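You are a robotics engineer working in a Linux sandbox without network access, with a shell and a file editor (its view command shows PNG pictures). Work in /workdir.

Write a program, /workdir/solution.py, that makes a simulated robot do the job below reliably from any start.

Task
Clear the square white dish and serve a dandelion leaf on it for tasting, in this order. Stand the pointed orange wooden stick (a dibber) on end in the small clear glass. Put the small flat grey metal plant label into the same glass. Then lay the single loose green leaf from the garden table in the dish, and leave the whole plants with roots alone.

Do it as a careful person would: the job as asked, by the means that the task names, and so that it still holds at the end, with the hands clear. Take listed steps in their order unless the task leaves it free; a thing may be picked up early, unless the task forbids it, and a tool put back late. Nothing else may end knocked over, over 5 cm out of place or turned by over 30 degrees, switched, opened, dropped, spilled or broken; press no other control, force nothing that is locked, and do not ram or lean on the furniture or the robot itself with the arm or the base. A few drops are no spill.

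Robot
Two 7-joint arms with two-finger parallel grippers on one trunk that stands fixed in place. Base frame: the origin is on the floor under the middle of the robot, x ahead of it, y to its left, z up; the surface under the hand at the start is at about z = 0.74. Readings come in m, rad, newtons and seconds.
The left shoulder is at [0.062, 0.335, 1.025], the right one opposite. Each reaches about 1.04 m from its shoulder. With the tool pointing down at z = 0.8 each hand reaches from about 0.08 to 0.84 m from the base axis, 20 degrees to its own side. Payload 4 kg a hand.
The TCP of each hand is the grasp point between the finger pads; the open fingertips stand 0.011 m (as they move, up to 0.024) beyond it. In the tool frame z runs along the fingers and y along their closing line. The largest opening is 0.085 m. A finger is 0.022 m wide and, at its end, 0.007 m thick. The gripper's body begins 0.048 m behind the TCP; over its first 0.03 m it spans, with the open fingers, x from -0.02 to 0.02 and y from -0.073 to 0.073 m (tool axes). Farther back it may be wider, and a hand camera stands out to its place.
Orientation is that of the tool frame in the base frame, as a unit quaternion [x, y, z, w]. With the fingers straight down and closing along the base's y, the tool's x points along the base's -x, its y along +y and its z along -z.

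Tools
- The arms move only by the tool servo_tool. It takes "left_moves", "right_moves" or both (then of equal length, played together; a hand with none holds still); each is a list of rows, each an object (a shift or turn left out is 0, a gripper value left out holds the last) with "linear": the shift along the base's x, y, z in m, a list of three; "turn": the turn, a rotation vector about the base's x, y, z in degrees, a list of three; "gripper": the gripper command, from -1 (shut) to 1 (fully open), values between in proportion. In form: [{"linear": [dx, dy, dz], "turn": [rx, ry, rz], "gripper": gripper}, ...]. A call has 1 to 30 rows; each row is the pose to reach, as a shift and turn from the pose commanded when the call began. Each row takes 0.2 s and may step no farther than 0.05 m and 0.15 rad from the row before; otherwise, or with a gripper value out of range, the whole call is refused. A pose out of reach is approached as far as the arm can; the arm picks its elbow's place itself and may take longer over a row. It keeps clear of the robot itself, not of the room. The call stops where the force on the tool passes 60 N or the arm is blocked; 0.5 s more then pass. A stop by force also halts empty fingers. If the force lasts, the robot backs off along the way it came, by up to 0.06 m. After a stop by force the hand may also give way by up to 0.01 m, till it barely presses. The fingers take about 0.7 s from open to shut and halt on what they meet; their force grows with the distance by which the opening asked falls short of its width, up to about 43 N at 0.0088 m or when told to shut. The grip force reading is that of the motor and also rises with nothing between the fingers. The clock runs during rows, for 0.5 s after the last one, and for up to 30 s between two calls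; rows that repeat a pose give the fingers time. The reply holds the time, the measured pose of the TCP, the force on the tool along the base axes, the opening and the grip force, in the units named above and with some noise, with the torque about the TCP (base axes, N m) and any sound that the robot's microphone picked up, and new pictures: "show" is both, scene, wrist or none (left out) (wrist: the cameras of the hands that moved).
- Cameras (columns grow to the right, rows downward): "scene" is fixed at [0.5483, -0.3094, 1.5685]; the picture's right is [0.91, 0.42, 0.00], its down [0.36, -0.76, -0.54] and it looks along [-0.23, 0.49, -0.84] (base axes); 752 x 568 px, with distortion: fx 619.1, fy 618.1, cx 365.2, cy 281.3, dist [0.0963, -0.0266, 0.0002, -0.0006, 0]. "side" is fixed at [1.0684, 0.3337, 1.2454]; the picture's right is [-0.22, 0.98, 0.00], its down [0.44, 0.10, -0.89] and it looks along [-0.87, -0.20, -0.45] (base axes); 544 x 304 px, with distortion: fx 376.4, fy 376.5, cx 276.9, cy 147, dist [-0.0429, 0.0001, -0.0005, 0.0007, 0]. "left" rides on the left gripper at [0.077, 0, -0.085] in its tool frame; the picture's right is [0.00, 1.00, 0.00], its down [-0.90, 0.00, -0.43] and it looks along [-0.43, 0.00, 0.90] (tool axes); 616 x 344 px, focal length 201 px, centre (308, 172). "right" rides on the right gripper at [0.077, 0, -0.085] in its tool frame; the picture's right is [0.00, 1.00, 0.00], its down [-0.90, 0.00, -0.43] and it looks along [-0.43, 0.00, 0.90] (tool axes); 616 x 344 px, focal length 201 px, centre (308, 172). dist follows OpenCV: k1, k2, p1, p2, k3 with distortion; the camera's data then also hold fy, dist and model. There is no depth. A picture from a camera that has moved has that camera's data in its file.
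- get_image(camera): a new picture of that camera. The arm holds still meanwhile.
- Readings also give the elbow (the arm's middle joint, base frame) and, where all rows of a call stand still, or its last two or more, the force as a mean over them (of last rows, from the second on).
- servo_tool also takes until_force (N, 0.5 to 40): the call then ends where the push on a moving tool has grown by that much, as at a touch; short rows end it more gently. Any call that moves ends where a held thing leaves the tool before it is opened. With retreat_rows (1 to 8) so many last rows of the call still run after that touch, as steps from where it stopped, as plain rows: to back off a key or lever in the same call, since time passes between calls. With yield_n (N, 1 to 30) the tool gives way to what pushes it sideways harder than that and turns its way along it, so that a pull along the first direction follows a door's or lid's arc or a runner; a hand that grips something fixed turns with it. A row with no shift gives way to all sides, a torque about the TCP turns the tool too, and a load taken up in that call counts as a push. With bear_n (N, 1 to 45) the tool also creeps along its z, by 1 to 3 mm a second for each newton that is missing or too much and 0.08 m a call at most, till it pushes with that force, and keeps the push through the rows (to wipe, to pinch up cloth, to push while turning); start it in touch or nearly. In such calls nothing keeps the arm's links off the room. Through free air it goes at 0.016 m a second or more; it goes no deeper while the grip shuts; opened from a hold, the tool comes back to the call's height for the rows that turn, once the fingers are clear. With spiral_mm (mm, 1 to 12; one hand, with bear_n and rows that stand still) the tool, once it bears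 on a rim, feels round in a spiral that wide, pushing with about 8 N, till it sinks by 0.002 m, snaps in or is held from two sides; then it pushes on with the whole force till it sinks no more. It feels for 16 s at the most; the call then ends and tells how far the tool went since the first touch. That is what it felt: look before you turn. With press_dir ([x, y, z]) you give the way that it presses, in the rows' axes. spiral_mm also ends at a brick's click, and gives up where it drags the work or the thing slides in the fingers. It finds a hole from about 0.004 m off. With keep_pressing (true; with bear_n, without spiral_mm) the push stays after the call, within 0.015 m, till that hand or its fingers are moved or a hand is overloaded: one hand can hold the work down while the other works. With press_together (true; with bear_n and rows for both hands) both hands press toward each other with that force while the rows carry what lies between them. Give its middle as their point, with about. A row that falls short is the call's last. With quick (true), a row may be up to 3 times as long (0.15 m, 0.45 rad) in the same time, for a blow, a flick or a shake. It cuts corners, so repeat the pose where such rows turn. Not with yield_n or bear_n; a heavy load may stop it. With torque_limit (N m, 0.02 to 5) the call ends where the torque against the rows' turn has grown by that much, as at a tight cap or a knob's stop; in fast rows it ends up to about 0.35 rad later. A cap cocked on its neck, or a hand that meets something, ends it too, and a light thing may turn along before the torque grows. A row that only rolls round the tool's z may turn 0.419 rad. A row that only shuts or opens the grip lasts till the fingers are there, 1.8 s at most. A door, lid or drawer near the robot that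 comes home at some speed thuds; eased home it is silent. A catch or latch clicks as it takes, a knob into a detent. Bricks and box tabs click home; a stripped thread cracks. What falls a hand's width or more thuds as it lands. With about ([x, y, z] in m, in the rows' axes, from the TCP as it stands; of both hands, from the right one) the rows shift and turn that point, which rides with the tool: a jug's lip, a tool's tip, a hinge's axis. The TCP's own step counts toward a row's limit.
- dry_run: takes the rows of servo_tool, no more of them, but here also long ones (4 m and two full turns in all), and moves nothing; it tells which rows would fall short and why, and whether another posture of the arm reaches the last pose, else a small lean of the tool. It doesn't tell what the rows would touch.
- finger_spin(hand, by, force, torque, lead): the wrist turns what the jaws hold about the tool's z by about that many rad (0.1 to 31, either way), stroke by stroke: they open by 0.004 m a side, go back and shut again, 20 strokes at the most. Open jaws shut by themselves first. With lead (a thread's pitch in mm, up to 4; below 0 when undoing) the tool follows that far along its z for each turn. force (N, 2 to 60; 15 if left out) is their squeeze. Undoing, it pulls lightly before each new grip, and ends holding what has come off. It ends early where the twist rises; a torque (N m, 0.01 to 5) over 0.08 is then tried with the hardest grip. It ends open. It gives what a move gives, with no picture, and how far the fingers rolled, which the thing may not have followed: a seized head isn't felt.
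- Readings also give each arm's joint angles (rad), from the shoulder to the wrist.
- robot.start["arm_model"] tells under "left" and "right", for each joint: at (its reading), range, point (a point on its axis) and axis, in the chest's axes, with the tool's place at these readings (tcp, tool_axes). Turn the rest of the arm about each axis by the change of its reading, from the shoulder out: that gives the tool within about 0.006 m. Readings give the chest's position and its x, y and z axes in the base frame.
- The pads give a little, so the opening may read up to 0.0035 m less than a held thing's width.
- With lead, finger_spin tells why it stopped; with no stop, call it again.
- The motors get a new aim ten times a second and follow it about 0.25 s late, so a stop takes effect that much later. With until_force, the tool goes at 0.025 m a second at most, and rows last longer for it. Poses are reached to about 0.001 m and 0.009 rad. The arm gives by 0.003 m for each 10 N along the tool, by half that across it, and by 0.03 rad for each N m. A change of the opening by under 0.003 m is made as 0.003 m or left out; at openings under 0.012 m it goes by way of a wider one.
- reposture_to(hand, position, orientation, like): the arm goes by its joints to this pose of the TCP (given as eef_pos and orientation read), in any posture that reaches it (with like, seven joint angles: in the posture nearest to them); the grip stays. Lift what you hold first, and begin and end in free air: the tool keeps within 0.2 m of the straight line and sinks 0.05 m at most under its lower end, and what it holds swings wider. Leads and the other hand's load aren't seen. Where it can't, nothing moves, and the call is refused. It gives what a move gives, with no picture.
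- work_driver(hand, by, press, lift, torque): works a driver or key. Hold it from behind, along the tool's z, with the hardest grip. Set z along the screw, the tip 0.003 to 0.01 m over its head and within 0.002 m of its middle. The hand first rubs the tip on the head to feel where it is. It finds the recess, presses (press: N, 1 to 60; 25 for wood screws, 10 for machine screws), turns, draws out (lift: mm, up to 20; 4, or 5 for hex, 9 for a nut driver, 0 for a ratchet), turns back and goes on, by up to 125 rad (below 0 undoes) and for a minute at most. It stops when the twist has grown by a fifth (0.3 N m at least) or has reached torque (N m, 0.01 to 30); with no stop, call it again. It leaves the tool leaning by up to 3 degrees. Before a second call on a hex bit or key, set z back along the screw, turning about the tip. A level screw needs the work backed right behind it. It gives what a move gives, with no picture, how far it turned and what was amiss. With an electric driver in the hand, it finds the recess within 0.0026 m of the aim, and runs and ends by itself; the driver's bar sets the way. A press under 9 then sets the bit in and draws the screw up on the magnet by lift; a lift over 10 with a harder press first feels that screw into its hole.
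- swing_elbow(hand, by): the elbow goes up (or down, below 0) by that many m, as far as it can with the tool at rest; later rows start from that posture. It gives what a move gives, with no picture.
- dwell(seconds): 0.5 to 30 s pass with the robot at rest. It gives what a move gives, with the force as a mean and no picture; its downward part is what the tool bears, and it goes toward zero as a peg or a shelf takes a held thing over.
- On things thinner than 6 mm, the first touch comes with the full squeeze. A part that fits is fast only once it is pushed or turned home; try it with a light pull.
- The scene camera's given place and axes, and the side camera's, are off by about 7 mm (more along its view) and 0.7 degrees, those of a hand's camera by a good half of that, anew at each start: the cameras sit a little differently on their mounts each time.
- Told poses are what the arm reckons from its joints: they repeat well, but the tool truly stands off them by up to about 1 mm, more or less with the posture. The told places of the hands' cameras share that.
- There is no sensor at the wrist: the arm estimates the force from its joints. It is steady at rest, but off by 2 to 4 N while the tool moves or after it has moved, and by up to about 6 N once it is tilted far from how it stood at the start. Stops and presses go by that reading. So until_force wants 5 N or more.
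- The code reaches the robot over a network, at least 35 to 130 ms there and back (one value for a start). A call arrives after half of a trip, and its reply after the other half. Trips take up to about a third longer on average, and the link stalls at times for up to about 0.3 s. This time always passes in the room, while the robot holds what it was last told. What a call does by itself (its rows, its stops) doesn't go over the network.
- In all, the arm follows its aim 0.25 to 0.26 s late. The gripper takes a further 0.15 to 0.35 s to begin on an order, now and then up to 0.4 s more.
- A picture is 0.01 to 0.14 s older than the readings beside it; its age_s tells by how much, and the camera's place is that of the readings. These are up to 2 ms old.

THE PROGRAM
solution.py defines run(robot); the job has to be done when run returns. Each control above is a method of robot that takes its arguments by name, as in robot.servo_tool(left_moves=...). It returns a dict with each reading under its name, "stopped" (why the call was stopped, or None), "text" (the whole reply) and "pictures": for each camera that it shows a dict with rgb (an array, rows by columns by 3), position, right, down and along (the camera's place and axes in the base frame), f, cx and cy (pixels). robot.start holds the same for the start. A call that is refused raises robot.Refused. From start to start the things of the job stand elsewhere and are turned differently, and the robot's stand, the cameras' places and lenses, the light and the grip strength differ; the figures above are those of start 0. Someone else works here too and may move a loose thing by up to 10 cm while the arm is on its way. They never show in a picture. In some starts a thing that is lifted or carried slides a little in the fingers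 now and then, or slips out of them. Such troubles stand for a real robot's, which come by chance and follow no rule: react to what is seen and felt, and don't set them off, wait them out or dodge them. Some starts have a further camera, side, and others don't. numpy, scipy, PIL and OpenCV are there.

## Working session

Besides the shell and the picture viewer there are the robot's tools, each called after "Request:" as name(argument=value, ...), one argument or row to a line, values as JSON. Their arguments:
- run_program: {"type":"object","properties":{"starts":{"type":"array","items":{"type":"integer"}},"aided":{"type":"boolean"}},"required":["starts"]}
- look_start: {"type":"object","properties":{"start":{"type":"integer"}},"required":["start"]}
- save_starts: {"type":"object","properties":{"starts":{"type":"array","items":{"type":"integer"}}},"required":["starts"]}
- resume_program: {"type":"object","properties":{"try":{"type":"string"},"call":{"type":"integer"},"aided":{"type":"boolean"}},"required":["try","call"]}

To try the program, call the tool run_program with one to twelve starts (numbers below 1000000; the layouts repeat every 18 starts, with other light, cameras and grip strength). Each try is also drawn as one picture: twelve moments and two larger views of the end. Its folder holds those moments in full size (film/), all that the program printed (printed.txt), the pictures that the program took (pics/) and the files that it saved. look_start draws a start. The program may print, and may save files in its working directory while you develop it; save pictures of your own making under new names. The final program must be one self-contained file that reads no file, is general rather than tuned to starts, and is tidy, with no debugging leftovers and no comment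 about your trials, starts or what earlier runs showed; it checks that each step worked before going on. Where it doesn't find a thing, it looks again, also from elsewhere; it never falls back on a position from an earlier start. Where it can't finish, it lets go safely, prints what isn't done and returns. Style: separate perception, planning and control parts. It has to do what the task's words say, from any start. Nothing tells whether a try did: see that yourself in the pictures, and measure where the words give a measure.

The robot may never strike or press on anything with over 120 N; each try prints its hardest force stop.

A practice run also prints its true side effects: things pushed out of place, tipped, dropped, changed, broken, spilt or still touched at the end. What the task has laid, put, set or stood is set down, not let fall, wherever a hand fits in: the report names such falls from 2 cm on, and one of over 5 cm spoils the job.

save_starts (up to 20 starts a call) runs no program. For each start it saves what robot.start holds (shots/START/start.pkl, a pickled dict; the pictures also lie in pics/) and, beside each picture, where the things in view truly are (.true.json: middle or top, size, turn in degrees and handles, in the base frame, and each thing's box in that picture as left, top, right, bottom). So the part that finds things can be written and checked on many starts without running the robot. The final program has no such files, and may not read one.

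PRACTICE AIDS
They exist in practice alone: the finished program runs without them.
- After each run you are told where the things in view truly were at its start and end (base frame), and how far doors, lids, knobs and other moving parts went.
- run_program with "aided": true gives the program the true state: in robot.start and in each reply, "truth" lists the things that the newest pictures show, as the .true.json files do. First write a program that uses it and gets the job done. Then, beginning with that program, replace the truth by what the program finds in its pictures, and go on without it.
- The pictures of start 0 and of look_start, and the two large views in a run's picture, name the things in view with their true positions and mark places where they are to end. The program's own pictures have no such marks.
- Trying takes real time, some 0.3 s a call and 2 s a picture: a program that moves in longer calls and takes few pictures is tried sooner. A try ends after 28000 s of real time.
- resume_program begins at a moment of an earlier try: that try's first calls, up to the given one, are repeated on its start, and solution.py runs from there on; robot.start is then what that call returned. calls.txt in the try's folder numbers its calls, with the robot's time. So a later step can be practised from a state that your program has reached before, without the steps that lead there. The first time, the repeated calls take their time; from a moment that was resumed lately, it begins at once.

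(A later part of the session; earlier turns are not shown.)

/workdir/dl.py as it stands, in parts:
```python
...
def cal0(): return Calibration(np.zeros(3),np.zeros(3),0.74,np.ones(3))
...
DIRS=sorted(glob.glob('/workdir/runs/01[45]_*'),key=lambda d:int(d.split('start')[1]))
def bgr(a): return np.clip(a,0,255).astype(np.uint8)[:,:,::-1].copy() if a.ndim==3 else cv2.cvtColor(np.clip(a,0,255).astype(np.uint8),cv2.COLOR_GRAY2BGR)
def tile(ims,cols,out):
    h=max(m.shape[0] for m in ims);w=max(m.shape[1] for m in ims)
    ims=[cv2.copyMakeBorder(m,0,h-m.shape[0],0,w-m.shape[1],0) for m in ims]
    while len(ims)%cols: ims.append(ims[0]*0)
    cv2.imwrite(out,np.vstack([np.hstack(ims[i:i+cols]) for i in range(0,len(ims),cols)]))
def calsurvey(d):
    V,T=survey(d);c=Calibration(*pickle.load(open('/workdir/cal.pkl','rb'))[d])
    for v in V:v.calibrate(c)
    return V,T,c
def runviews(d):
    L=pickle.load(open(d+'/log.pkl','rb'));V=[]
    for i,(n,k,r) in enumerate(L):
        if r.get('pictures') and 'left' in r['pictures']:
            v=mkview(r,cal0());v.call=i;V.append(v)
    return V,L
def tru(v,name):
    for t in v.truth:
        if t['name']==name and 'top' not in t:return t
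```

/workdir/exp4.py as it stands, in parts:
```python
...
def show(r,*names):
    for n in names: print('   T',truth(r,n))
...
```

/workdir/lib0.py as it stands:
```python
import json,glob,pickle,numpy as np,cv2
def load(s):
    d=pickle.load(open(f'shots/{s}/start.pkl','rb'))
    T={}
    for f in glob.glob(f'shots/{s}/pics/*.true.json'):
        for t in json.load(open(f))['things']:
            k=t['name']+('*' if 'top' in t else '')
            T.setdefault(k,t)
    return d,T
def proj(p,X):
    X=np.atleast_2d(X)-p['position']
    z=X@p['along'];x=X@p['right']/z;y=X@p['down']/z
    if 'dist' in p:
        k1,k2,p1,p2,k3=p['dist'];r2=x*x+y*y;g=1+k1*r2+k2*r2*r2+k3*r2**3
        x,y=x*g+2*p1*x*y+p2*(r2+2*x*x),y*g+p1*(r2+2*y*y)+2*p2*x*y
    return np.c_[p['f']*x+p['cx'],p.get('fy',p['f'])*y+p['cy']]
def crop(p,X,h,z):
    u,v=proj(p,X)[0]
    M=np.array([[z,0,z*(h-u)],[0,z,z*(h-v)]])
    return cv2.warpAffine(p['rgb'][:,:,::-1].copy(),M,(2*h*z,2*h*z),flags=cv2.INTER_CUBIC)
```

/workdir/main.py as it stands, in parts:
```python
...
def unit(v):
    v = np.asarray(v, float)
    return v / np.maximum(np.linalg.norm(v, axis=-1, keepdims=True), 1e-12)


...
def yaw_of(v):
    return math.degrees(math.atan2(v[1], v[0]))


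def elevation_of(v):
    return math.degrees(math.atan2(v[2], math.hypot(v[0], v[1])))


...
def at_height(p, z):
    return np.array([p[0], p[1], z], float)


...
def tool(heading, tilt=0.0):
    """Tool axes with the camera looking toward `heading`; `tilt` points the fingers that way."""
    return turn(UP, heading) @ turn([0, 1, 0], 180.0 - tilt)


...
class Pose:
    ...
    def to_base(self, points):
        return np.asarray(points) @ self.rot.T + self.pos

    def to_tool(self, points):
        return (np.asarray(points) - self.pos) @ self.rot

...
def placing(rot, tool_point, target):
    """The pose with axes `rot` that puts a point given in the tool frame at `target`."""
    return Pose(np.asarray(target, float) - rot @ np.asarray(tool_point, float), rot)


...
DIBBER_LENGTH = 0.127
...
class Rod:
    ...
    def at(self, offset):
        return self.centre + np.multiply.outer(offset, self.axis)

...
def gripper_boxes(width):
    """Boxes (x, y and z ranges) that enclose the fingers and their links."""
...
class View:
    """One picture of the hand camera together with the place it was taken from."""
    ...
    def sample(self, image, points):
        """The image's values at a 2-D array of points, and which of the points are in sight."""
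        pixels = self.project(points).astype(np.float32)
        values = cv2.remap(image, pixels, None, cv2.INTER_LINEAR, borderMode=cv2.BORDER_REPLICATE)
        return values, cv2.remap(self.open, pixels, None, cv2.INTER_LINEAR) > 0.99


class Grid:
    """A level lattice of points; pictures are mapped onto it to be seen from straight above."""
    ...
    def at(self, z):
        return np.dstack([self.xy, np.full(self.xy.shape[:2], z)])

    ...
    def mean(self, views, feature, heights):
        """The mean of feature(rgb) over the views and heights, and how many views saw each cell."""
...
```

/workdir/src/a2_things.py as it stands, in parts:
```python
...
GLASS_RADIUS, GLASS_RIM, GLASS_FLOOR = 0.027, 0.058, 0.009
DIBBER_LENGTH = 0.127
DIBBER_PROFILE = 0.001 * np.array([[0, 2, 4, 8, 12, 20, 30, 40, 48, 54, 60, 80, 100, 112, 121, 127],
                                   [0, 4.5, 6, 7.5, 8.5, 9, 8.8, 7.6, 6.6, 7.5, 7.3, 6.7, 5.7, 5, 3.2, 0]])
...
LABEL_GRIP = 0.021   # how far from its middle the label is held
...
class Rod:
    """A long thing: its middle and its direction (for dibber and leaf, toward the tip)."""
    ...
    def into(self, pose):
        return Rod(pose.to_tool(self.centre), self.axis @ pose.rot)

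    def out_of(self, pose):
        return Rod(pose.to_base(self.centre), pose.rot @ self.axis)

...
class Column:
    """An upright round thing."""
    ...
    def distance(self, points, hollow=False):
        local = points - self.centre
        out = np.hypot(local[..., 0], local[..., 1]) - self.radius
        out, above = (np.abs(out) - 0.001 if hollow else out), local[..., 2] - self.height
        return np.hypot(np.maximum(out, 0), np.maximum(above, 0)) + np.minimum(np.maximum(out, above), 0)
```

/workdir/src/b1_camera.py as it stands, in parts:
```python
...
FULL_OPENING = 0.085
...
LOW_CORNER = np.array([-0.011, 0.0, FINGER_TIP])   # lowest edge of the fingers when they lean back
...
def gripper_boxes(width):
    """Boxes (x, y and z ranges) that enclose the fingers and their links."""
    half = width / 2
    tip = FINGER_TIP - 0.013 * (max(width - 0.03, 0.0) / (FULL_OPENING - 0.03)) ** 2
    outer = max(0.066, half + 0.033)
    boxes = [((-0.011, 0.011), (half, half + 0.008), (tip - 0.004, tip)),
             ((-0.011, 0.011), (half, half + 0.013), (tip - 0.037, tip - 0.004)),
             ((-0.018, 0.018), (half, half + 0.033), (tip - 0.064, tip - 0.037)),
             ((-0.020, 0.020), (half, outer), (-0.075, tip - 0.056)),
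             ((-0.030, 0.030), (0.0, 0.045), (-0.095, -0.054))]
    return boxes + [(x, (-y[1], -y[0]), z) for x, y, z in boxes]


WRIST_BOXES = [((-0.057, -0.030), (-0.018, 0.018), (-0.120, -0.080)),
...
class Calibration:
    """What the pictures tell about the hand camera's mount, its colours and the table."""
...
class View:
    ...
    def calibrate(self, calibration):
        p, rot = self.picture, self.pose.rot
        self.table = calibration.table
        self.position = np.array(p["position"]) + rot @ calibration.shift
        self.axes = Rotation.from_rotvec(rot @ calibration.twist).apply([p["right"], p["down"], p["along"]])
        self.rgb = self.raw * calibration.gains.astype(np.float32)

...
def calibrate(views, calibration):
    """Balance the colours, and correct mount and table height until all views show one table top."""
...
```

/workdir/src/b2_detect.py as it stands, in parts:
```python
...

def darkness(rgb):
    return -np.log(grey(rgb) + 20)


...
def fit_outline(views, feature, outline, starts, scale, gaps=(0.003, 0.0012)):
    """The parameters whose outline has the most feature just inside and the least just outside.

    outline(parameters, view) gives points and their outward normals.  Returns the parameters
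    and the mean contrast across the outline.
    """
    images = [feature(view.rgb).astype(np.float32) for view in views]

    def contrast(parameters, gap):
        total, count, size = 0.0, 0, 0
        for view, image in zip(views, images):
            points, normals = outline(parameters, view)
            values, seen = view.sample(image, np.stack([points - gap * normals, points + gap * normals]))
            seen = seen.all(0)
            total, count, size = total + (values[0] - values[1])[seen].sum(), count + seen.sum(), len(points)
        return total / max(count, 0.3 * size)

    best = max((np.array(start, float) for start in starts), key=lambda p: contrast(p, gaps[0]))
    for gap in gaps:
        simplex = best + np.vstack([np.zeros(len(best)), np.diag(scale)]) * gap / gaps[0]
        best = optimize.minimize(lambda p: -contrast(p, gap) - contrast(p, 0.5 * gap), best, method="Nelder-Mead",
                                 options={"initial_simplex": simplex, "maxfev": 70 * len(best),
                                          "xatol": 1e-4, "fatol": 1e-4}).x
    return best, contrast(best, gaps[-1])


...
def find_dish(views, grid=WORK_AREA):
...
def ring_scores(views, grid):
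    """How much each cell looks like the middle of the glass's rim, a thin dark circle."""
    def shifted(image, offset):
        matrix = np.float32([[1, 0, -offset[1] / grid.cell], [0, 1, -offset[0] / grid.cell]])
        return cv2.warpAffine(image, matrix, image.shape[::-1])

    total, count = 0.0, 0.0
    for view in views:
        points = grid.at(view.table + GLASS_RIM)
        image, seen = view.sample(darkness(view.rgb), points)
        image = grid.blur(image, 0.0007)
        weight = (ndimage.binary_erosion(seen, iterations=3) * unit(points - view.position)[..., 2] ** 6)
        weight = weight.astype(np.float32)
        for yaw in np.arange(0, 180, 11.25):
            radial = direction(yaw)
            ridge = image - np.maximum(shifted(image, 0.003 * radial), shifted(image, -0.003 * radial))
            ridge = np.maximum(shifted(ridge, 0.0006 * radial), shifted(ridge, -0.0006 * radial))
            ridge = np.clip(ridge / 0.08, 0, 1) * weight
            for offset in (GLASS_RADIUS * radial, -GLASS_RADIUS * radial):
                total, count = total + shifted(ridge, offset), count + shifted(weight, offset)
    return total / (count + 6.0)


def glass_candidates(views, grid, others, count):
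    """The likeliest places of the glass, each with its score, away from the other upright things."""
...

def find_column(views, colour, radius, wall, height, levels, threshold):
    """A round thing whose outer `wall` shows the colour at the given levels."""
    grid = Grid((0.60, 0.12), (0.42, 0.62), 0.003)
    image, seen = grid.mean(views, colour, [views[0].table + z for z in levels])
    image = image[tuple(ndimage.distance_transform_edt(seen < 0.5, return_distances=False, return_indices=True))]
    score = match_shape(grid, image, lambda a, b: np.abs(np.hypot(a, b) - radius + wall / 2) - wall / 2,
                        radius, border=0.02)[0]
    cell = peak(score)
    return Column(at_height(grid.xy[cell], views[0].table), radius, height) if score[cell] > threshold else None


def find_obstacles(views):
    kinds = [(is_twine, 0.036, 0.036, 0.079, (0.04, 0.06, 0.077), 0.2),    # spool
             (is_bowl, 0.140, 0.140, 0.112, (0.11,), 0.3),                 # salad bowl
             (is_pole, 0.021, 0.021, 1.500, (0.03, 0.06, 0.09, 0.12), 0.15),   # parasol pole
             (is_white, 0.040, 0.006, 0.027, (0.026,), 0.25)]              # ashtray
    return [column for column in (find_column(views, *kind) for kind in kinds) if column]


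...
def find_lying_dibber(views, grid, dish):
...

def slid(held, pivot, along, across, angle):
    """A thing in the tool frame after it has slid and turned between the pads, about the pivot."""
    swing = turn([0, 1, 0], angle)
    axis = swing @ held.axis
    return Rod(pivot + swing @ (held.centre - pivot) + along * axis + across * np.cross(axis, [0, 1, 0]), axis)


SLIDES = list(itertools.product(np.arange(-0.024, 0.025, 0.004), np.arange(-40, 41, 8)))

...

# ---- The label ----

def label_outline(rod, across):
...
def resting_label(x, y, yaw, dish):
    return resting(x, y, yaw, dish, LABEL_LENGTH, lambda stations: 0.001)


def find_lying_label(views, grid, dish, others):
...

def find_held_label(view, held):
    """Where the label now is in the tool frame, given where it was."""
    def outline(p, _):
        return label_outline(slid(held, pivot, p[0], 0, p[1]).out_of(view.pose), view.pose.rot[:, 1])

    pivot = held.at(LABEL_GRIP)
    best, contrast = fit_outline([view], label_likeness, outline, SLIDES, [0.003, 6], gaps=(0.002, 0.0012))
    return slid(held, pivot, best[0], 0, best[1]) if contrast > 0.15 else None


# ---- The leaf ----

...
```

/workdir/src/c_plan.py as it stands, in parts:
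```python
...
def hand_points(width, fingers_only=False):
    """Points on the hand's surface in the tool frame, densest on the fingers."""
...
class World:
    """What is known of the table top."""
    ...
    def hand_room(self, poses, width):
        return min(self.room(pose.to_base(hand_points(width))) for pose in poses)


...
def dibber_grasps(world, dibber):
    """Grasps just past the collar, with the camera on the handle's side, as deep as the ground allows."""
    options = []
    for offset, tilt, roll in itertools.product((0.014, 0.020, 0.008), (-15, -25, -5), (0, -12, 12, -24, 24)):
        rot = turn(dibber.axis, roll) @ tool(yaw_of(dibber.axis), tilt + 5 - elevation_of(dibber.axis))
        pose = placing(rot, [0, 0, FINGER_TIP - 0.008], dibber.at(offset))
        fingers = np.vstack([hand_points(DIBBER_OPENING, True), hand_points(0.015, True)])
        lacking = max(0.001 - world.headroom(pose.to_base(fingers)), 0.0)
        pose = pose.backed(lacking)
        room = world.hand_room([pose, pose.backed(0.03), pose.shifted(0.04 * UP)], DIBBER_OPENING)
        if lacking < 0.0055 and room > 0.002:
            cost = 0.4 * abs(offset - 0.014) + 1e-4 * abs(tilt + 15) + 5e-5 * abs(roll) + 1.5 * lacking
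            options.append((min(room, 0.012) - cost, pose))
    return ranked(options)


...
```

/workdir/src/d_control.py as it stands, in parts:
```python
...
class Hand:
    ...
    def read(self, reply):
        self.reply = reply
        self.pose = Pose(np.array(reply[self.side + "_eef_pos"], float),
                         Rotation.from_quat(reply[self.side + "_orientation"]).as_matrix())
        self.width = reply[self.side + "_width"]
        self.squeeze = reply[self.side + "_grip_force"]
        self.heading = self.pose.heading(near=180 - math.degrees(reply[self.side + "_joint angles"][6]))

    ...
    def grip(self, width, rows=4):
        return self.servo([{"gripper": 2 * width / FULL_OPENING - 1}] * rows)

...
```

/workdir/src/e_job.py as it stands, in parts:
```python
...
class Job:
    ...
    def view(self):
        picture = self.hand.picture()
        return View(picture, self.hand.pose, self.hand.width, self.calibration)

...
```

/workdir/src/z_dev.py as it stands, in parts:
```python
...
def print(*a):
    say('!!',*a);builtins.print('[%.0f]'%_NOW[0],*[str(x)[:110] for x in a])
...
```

View /workdir/v/a.png

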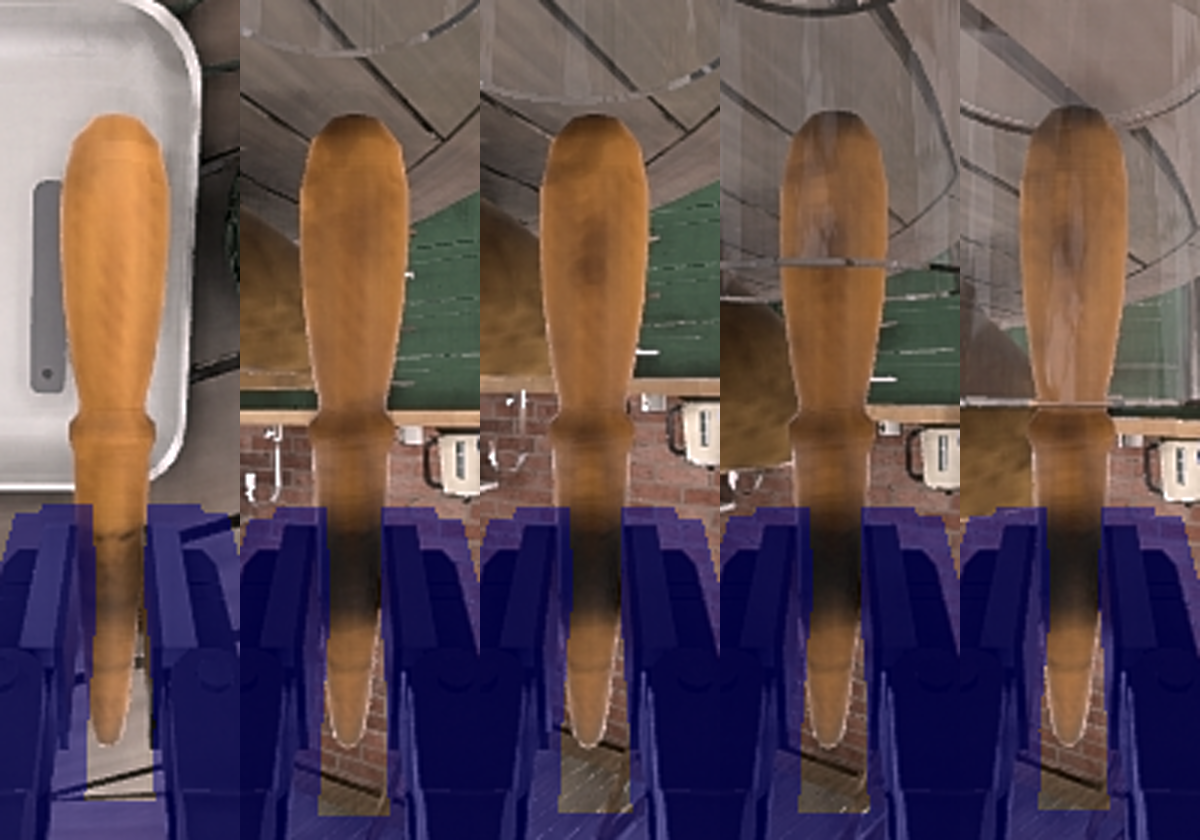

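```bash
cd /workdir; cat grid.py | head -40; cat > t4.py <<'E'
from dl import *
L=pickle.load(open('runs/003_start12/log.pkl','rb'))
ims=[];last=None
for r in L:
    if 'left_eef_pos' in r:last=r
    elif 'right' in r.get('pictures',{}):
        p=r['pictures']['right'];pose=Pose(np.array(last['left_eef_pos']),Rotation.from_quat(last['left_orientation']).as_matrix())
        v=View(p,Pose(np.array(last['right_eef_pos']),Rotation.from_quat(last['right_orientation']).as_matrix()),0.085,cal0())
        look=pose.to_tool(v.position);print(look,last['left_width'])
        a,b=np.meshgrid(np.arange(-0.09,0.09,0.0004),np.arange(-0.12,0.04,0.0004))
        front=abs(look[0])>abs(look[1])
        P=np.dstack([0*a,a,b]) if front else np.dstack([a,0*a,b])
        im=bgr(255*(v.sample(v.rgb,pose.to_base(P))[0]/255)**0.6)
        for box in gripper_boxes(last['left_width']):
            h=box[1] if front else box[0]
            cv2.rectangle(im,(int((h[0]+0.09)/0.0004),int((box[2][0]+0.12)/0.0004)),(int((h[1]+0.09)/0.0004),int((box[2][1]+0.12)/0.0004)),(0,255,0),1)
        ims.append(im)
tile(ims[:6],3,'v/a.png')
# dibber profile from colour edges
s=np.r_[0.001,0.002,0.003,np.arange(0.004,0.127,0.002)];t=np.arange(0.001,0.014,0.0001);A=[]
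for d in DIRS:
    V,T,c=calsurvey(d);v=V[7];D=find_dish([v],Grid(v.position[:2],0.2,0.002));rod=find_lying_dibber([v],Grid(D.centre[:2],0.15,0.002),D)
    n=unit(np.cross(rod.axis,rod.centre-v.position));rb=(v.rgb[...,0]-v.rgb[...,2]);w=0
    for sg in (1,-1):
        x=v.sample(cv2.resize(rb,None,fx=1,fy=1),rod.at(s-DIBBER_LENGTH/2)[:,None]+sg*t[None,:,None]*n)[0]
        x=(x-x[:,-5:].mean(1,keepdims=True))/(x[:,:15].mean(1,keepdims=True)-x[:,-5:].mean(1,keepdims=True))
        w=w+(0.001+np.clip(x,0,1).sum(1)*0.0001)/2
    A.append(w)
    x=v.sample(rb,rod.at(np.arange(-0.07,0.07,0.0002))[None])[0][0];k=np.where(x>0.5*np.median(x)+8)[0]
    print(round(-70+k[0]*0.2,1),round(-70+k[-1]*0.2,1),end=' | ')
print();print(' '.join('%d:%.1f'%(a*1000,b*1000) for a,b in zip(s,np.median(A,0))))
E
python t4.py | tail -12
```

```text
from lib0 import *
from scipy.spatial.transform import Rotation as Rot
L=pickle.load(open('runs/003_start12/log.pkl','rb'))
out=[]
for i,r in enumerate(L):
    if 'taken' in r:
        a=L[i-1];p=np.array(a['left_eef_pos']);R=Rot.from_quat(a['left_orientation']).as_matrix()
        pic=r['pictures']['right']
        ax=0 if abs(R[0,0])>0.5 else 1
        u,z=np.meshgrid(np.arange(-0.12,0.12,0.0005),np.arange(-0.22,0.04,0.0005))
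        X=p+u.reshape(-1,1)*R[:,ax]+z.reshape(-1,1)*R[:,2]
        uv=proj(pic,X).astype(np.float32).reshape(*u.shape,2)
        im=cv2.remap(pic['rgb'][:,:,::-1].copy(),uv[...,0],uv[...,1],cv2.INTER_CUBIC)
        im=(255*(im/255.)**0.6).astype(np.uint8)
        for k in range(-12,13,2):
            c=int((k/100+0.12)/0.0005);cv2.line(im,(c,0),(c,520),(0,200,255) if k else (0,0,255),1) if k%4==0 else None;cv2.putText(im,str(k),(c,512),0,0.35,(0,0,255),1)
        for k in range(-22,4,2):
            c=int((k/100+0.22)/0.0005);cv2.line(im,(0,c),(480,c),(0,200,255) if k else (0,0,255),1) if k%4==0 else None;cv2.putText(im,str(k),(0,c),0,0.35,(0,0,255),1)
        cv2.putText(im,'xy'[ax],(30,30),0,1,(0,0,255),2)
        out.append(im)
out.append(out[0]*0)
cv2.imwrite('v/a.png',np.vstack([np.hstack(out[:4]),np.hstack(out[4:8])]))
[ 0.0012 -0.2752 -0.1576] 0.02
[-0.0028 -0.2759 -0.2361] 0.02
[-0.2757  0.0003 -0.1562] 0.02
[-0.2758 -0.     -0.2366] 0.02
[-0.2342  0.0022 -0.0886] 0.012
[-0.0009  0.2351 -0.087 ] 0.012
[ 0.2959 -0.001  -0.1867] 0.03
-63.2 60.2 | -63.6 61.8 | -64.0 62.6 | -63.2 61.6 | -63.4 61.4 | -63.8 63.4 | -63.4 62.0 | -63.6 60.4 | -63.4 61.6 | -63.8 62.6 | -63.4 61.4 | 
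1:4.9 2:5.6 3:6.2 4:6.8 6:7.7 8:8.2 10:8.6 12:9.0 14:9.2 16:9.4 18:9.6 20:9.7 22:9.6 24:9.6 26:9.5 28:9.5 30:9.4 32:9.2 34:8.9 36:8.7 38:8.4 40:8.1 41:7.8 44:7.5 46:7.2 48:6.8 50:6.7 52:7.0 54:7.8 56:8.2 57:8.0 60:7.6 62:7.4 64:7.3 66:7.2 68:7.3 70:7.2 72:7.2 74:7.2 76:7.3 78:7.2 80:7.2 82:7.1 84:6.9 86:6.7 88:6.6 90:6.6 92:6.5 94:6.4 96:6.3 98:6.1 100:6.0 102:5.8 104:5.7 106:5.5 108:5.5 110:5.2 112:5.1 114:4.9 116:4.8 118:4.8 120:4.4 122:4.0 124:3.6 126:3.3
```

View /workdir/v/a.png

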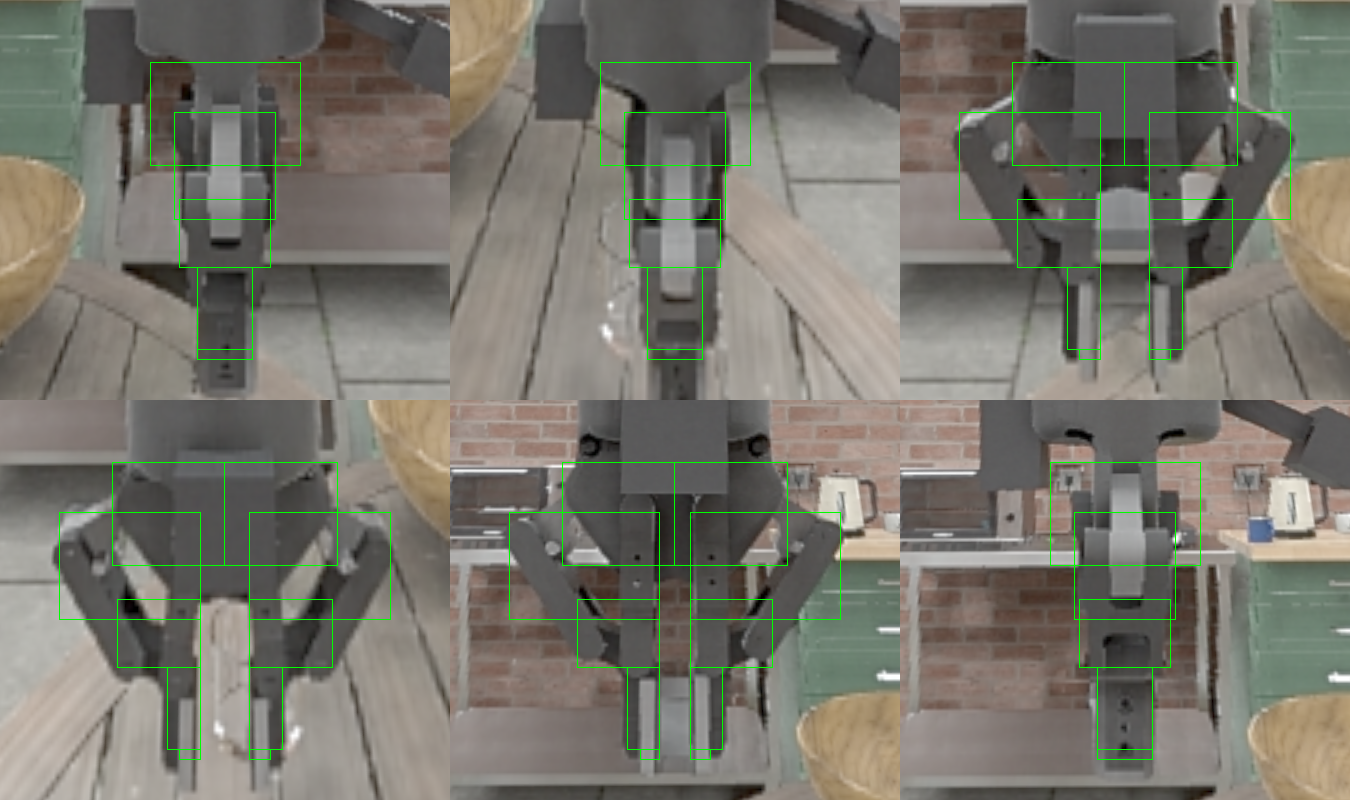

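```bash
cd /workdir; python - <<'E'
p='src/b1_camera.py';s=open(p).read()
a=s.index("    outer = max(0.066");b=s.index("    return boxes + [")
s=s[:a]+"""    boxes = [((-0.011, 0.011), (half, half + 0.008), (tip - 0.004, tip)),
             ((-0.011, 0.011), (half, half + 0.013), (tip - 0.037, tip - 0.004)),
             ((-0.020, 0.020), (half, half + 0.026), (-0.075, tip - 0.040)),
             ((-0.022, 0.022), (0.0, 0.045), (-0.095, -0.054))]
    outer = np.linspace(half + 0.030, max(0.067, half + 0.031), 6)
    back = np.linspace(tip - 0.037, -0.075, 7)
    boxes += [((-0.016, 0.016), (half, y), (low, high)) for y, high, low in zip(outer, back, back[1:])]
"""+s[b:]
open(p,'w').write(s)
p='src/a2_things.py';s=open(p).read()
a=s.index("DIBBER_PROFILE =");b=s.index("LABEL_LENGTH,")
s=s[:a]+"""DIBBER_PROFILE = 0.001 * np.array([[0, 2, 4, 8, 14, 22, 30, 40, 50, 55, 60, 80, 100, 118, 124, 127],
                                   [0, 4.7, 6.2, 7.8, 8.8, 9.2, 9, 7.7, 6.3, 7.7, 7.2, 6.8, 5.6, 4.3, 2.8, 0]])
"""+s[b:]
open(p,'w').write(s)
p='src/b2_detect.py';s=open(p).read()
s=s.replace("""    outline(parameters, view) gives points and their outward normals.  Returns the parameters
    and the mean contrast across the outline.
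""","""    outline(parameters, view) gives points and their outward normals.  With a feature in three
    channels any change across the outline counts.  Returns the parameters and the mean contrast.
""")
s=s.replace("""            seen = seen.all(0)
            total, count, size = total + (values[0] - values[1])[seen].sum(), count + seen.sum(), len(points)
""","""            steps = (values[0] - values[1])[seen.all(0)]
            if steps.ndim > 1:
                steps = np.tanh(np.linalg.norm(steps, axis=-1))
            total, count, size = total + steps.sum(), count + len(steps), len(points)
""")
s=s.replace("""def darkness(rgb):""","""def colour(rgb):
    return np.log(rgb + 20) * 1.5


def darkness(rgb):""")
s=s.replace("def find_column(views, colour,","def find_column(views, mask,").replace("grid.mean(views, colour, [views","grid.mean(views, mask, [views").replace("shows the colour at the given levels","is in the mask at the given levels")
a=s.index('SLIDES =');b=s.index('# ---- The label')
s=s[:a]+'''def follow_held(view, held, pivot, outline, feature):
    """Where a thing that was `held` now is in the tool frame, and how clearly its edges show."""
    def slid_outline(p, _):
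        return outline(slid(held, pivot, *p).out_of(view.pose), view)

    slides = itertools.product(np.arange(-0.024, 0.025, 0.003), np.arange(-42, 43, 6))
    rough, likeness = fit_outline([view], feature, slid_outline, slides, [0.003, 5], gaps=(0.002,))
    nearby = [rough + step for step in itertools.product(np.arange(-0.004, 0.0041, 0.001), range(-12, 13, 2))]
    best, contrast = fit_outline([view], colour, slid_outline, nearby + [(0, 0)], [0.001, 2], gaps=(0.0007,))
    return slid(held, pivot, *best), contrast, likeness


def find_held_dibber(view, held):
    rod, contrast, likeness = follow_held(view, held, held.at(-held.centre[0] / held.axis[0]), dibber_outline,
                                          orangeness)
    return rod if likeness > 0.15 else None


'''+s[b:]
s=s.replace("def slid(held, pivot, along, across, angle):","def slid(held, pivot, along, angle):").replace(" + along * axis + across * np.cross(axis, [0, 1, 0]), axis)"," + along * axis, axis)")
a=s.index('def find_held_label');b=s.index('# ---- The leaf')
s=s[:a]+'''def find_held_label(view, held):
    rod, contrast, likeness = follow_held(view, held, held.at(LABEL_GRIP),
                                          lambda rod, _: label_outline(rod, view.pose.rot[:, 1]), label_likeness)
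    return rod if likeness > 0.15 else None


'''+s[b:]
s=s.replace("""        weight = (ndimage.binary_erosion(seen, iterations=3) * unit(points - view.position)[..., 2] ** 6)
        weight = weight.astype(np.float32)
""","""        steepness = unit(points - view.position)[..., 2] ** 6 if len(views) > 1 else 1
        weight = (ndimage.binary_erosion(seen, iterations=3) * steepness).astype(np.float32)
""")
open(p,'w').write(s)
p='src/c_plan.py';s=open(p).read()
s=s.replace("itertools.product((0.014, 0.020, 0.008), (-15, -25, -5), (0, -12, 12, -24, 24))","itertools.product((0.012, 0.018, 0.024), (-25, -15, -5), range(-24, 25, 8))")
s=s.replace("cost = 0.4 * abs(offset - 0.014) + 1e-4 * abs(tilt + 15) + 5e-5 * abs(roll) + 1.5 * lacking","cost = 0.2 * offset + 3e-4 * (tilt + 25) + 5e-5 * abs(roll) + 1.2 * lacking")
open(p,'w').write(s)
p='src/d_control.py';s=open(p).read()
s=s.replace('{"gripper": 2 * width / FULL_OPENING - 1}] * rows','{"gripper": min(2 * width / FULL_OPENING - 1, 1.0)}] * rows')
open(p,'w').write(s)
E
cat > t4.py <<'E'
from dl import *
V,L=runviews('runs/017_start30')
c=Calibration(*pickle.load(open('runs/017_start30/cal.pkl','rb')))
for v in V:v.calibrate(c)
W=World(c.table,find_obstacles(V[:7]),find_dish(V[-1:]),Column(np.array([.4685,.2985,c.table]),GLASS_RADIUS,GLASS_RIM))
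lab=find_lying_label(V[-1:],Grid(W.dish.centre[:2],0.15,0.0015),W.dish,[])
for tilt in (-11,-15,-20):
  for off in (0.02,0.025):
    pose=placing(tool(yaw_of(lab.axis),tilt),LOW_CORNER,at_height(lab.at(off),lab.centre[2]-0.001))
    P=pose.to_base(hand_points(0.015));d=W.obstacles[0].distance(P)
    print(tilt,off,round(d.min(),4),hand_points(0.015)[d.argmin()],len(P))
d=find_lying_dibber(V[9:10],Grid(W.dish.centre[:2],0.15,0.002),W.dish);print(d,elevation_of(d.axis))
for g in dibber_grasps(W,d)[:5]:
    h=d.into(g);print(g.pos,g.rot[:,2],h.centre,yaw_of(h.axis[[0,2]]),W.hand_room([g],0.026))
r=L[31][2];pose=Pose(np.array(r['left_eef_pos']),Rotation.from_quat(r['left_orientation']).as_matrix())
held=d.into(pose);held=Rod(held.centre*[1,0,1],unit(held.axis*[1,0,1]))
for v in V[10:15]:
  for pert in ((0,0),(0.008,-12)):
    pv=held.at(-held.centre[0]/held.axis[0]);h0=slid(held,pv,*pert)
    t=time.time();h,cn,lk=follow_held(v,h0,pv,dibber_outline,orangeness);o=h.out_of(v.pose)
    print('%.1f'%(time.time()-t),o.centre,round(elevation_of(o.axis),1),round(cn,2),round(lk,2),(h.at(-0.06)-held.at(-0.06))*1000,tru(v,'wooden dibber')['centre'],tru(v,'wooden dibber')['tilt'])
  print(glass_candidates([v],Grid(W.glass.centre[:2],0.14,0.001),W.obstacles,2))
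E
python t4.py
```

```text
-11 0.02 0.0024 [ 0.016   0.0552 -0.044 ] 1692
-11 0.025 0.0063 [ 0.016   0.0552 -0.044 ] 1692
-15 0.02 0.0063 [ 0.016   0.0552 -0.044 ] 1692
-15 0.025 0.0104 [ 0.016   0.0552 -0.044 ] 1692
-20 0.02 0.0115 [ 0.016   0.0552 -0.044 ] 1692
-20 0.025 0.0158 [ 0.016   0.0552 -0.044 ] 1692
Rod(centre=array([0.4806, 0.1138, 0.7609]), axis=array([-0.944 ,  0.3129,  0.1044])) 5.9940929491084685
[0.4492 0.1242 0.7822] [ 0.416  -0.1379 -0.8988] [0.0204 0.     0.0336] -148.01181410178305 0.034946440406674543
[0.4529 0.123  0.7818] [ 0.2615 -0.0867 -0.9613] [ 0.0223 -0.      0.0281] -158.01181410178305 0.028940209752236566
[0.4646 0.122  0.7822] [ 0.2218 -0.2095 -0.9523] [0.0111 0.     0.0255] -158.01181410178305 0.02119994618008704
[0.4517 0.1206 0.783 ] [ 0.303   0.0355 -0.9523] [ 0.0223 -0.      0.0296] -158.01181410178305 0.028070596372576924
[0.456  0.122  0.7823] [ 0.0991 -0.0329 -0.9945] [ 0.0235 -0.      0.024 ] -168.01181410178305 0.02281638471949094
0.2 [0.4795 0.1144 0.8125] 1.4 0.58 0.9 [-0.3914  0.     -6.7227] [0.481, 0.113, 0.809] 5
0.3 [0.4795 0.1144 0.8125] 1.4 0.58 0.9 [-0.4349  0.     -6.7537] [0.481, 0.113, 0.809] 5
[(array([0.4695, 0.3005, 0.7412]), 0.5459479093551636), (array([0.4185, 0.2845, 0.7412]), 0.44355541467666626)]
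0.2 [0.4785 0.3161 0.8809] 81.0 0.58 0.48 [0.4843 0.     0.0202] [0.479, 0.317, 0.88] 80
0.2 [0.4786 0.3163 0.8802] 81.9 0.58 0.48 [0.8064 0.     1.3739] [0.479, 0.317, 0.88] 80
[(array([0.3745, 0.3345, 0.7412]), 0.41161632537841797), (array([0.4695, 0.2975, 0.7412]), 0.39959174394607544)]
0.3 [0.4792 0.3168 0.869 ] 84.6 0.59 0.48 [0.4949 0.     0.028 ] [0.48, 0.318, 0.869] 83
0.2 [0.4792 0.3168 0.869 ] 84.6 0.59 0.48 [0.4743 0.     0.061 ] [0.48, 0.318, 0.869] 83
[(array([0.4695, 0.2965, 0.7412]), 0.47697576880455017), (array([0.4335, 0.4275, 0.7412]), 0.4030808210372925)]
0.3 [0.4788 0.3174 0.8314] 85.1 0.55 0.38 [1.0523 0.     2.7092] [0.479, 0.318, 0.832] 82
0.3 [0.4788 0.3174 0.8315] 85.2 0.55 0.38 [0.9752 0.     2.8596] [0.479, 0.318, 0.832] 82
[(array([0.5465, 0.2055, 0.7412]), 0.49103227257728577), (array([0.4815, 0.2375, 0.7412]), 0.46184042096138)]
0.2 [0.4789 0.3162 0.8123] 83.2 0.46 0.41 [0.9217 0.     0.7461] [0.479, 0.317, 0.813] 81
0.2 [0.479  0.3164 0.8119] 83.9 0.45 0.4 [1.0173 0.     1.8444] [0.479, 0.317, 0.813] 81
[(array([0.4755, 0.4265, 0.7412]), 0.36049583554267883), (array([0.4525, 0.2035, 0.7412]), 0.32055968046188354)]
```

```bash
cd /workdir && cat mk.sh && wc -l src/*.py && cat src/a1_geom.py src/a2_things.py
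```

```text
cd /workdir; cat src/[a-e]*.py > main.py; cat main.py src/z_dev.py > solution.py; python -c "import solution"
  114 src/a1_geom.py
   67 src/a2_things.py
  159 src/b1_camera.py
  343 src/b2_detect.py
  232 src/c_plan.py
   65 src/d_control.py
  305 src/e_job.py
   35 src/survey1.py
   66 src/z_dev.py
 1386 total
"""Clear the dish (dibber, then label, into the glass) and serve the loose leaf on it.

The left hand does the job and its camera does the looking.  Parts: geometry, perception,
planning, control, and the job itself.  Lengths are in metres, angles in degrees.
"""
import functools
import itertools
import math
from dataclasses import dataclass

import cv2
import numpy as np
from scipy import ndimage, optimize
from scipy.spatial.transform import Rotation

# ======================================================================================
# Geometry
# ======================================================================================

UP = np.array([0.0, 0.0, 1.0])


def unit(v):
    v = np.asarray(v, float)
    return v / np.maximum(np.linalg.norm(v, axis=-1, keepdims=True), 1e-12)


def direction(yaw, elevation=0.0):
    a, e = math.radians(yaw), math.radians(elevation)
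    return np.array([math.cos(a) * math.cos(e), math.sin(a) * math.cos(e), math.sin(e)])


def yaw_of(v):
    return math.degrees(math.atan2(v[1], v[0]))


def elevation_of(v):
    return math.degrees(math.atan2(v[2], math.hypot(v[0], v[1])))


def wrap(angle, period=360.0):
    return (angle + period / 2) % period - period / 2


def turn(axis, angle):
    return Rotation.from_rotvec(unit(axis) * math.radians(angle)).as_matrix()


def turn_onto(a, b):
    """The smallest rotation that takes direction a to direction b."""
    return Rotation.align_vectors([b], [a])[0].as_matrix()


def at_height(p, z):
    return np.array([p[0], p[1], z], float)


def flat_distance(a, b):
    return math.hypot(a[0] - b[0], a[1] - b[1])


def tool(heading, tilt=0.0):
    """Tool axes with the camera looking toward `heading`; `tilt` points the fingers that way."""
    return turn(UP, heading) @ turn([0, 1, 0], 180.0 - tilt)


@dataclass
class Pose:
    pos: np.ndarray
    rot: np.ndarray

    def to_base(self, points):
        return np.asarray(points) @ self.rot.T + self.pos

    def to_tool(self, points):
        return (np.asarray(points) - self.pos) @ self.rot

    def shifted(self, shift):
        return Pose(self.pos + shift, self.rot)

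    def backed(self, distance):
        return self.shifted(-distance * self.rot[:, 2])

    def heading(self, near=180.0):
        """The tool's twist about the vertical, counted in the turn that lies nearest to `near`."""
        q = Rotation.from_matrix(self.rot @ tool(0).T).as_quat()
        return near + wrap(2 * math.degrees(math.atan2(q[2], q[3])) - near)


def placing(rot, tool_point, target):
    """The pose with axes `rot` that puts a point given in the tool frame at `target`."""
    return Pose(np.asarray(target, float) - rot @ np.asarray(tool_point, float), rot)


def interpolate(poses, heading, step, turn_step):
    """Poses along a path, at most a step apart, without the first.

    `heading` is that of the first pose as the wrist is wound; larger turns go by way of the
    heading 180, which is the middle of the wrist's range.
    """
    out = []
    for a, b in zip(poses, poses[1:]):
        goal = b.heading(near=heading)
        if abs(goal - heading) > 10 and abs(goal - 180) > 180:
            goal = b.heading()
        leans = [Rotation.from_matrix(tool(h).T @ p.rot).as_rotvec() for h, p in ((heading, a), (goal, b))]
        sweep = abs(goal - heading) + math.degrees(np.linalg.norm(leans[1] - leans[0]))
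        count = max(1, math.ceil(np.linalg.norm(b.pos - a.pos) / step), math.ceil(sweep / turn_step))
        for t in np.arange(1, count + 1) / count:
            lean = Rotation.from_rotvec(leans[0] + t * (leans[1] - leans[0])).as_matrix()
            out.append(Pose(a.pos + t * (b.pos - a.pos), tool(heading + t * (goal - heading)) @ lean))
        heading = goal
    return out


# ---- The things, with their sizes; heights count from the table ----

DISH_HALF, DISH_CORNER, DISH_RIM, DISH_FLOOR = 0.0625, 0.018, 0.016, 0.0057
GLASS_RADIUS, GLASS_RIM, GLASS_FLOOR = 0.027, 0.058, 0.009
DIBBER_LENGTH = 0.127
DIBBER_PROFILE = 0.001 * np.array([[0, 2, 4, 8, 14, 22, 30, 40, 50, 55, 60, 80, 100, 118, 124, 127],
                                   [0, 4.7, 6.2, 7.8, 8.8, 9.2, 9, 7.7, 6.3, 7.7, 7.2, 6.8, 5.6, 4.3, 2.8, 0]])
LABEL_LENGTH, LABEL_WIDTH = 0.058, 0.010
LABEL_GRIP = 0.021   # how far from its middle the label is held
LEAF_LENGTH = 0.137


def dibber_radius(offset):
    """The dibber's radius at a distance from its middle toward its tip."""
    return np.interp(offset + DIBBER_LENGTH / 2, *DIBBER_PROFILE)


@dataclass
class Rod:
    """A long thing: its middle and its direction (for dibber and leaf, toward the tip)."""
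    centre: np.ndarray
    axis: np.ndarray

    def at(self, offset):
        return self.centre + np.multiply.outer(offset, self.axis)

    def into(self, pose):
        return Rod(pose.to_tool(self.centre), self.axis @ pose.rot)

    def out_of(self, pose):
        return Rod(pose.to_base(self.centre), pose.rot @ self.axis)

    def reversed(self):
        return Rod(self.centre, -self.axis)


@dataclass
class Dish:
    centre: np.ndarray   # on the table
    yaw: float

    def outside(self, points):
        """How far points lie beyond the rim, seen from above; negative inside."""
        local = np.abs((np.asarray(points) - self.centre) @ turn(UP, self.yaw))[..., :2]
        local -= DISH_HALF - DISH_CORNER
        return np.linalg.norm(np.maximum(local, 0), axis=-1) + np.minimum(local.max(-1), 0) - DISH_CORNER

    def surface(self, points):
        """The height of the dish, or else of the table, under the points."""
        return self.centre[2] + np.interp(self.outside(points), [-0.0095, -0.004, -0.001, 0.0],
                                          [DISH_FLOOR, DISH_RIM, DISH_RIM, 0.0])


@dataclass
class Column:
    """An upright round thing."""
    centre: np.ndarray   # on the table
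    radius: float
    height: float

    def distance(self, points, hollow=False):
        local = points - self.centre
        out = np.hypot(local[..., 0], local[..., 1]) - self.radius
        out, above = (np.abs(out) - 0.001 if hollow else out), local[..., 2] - self.height
        return np.hypot(np.maximum(out, 0), np.maximum(above, 0)) + np.minimum(np.maximum(out, above), 0)
```

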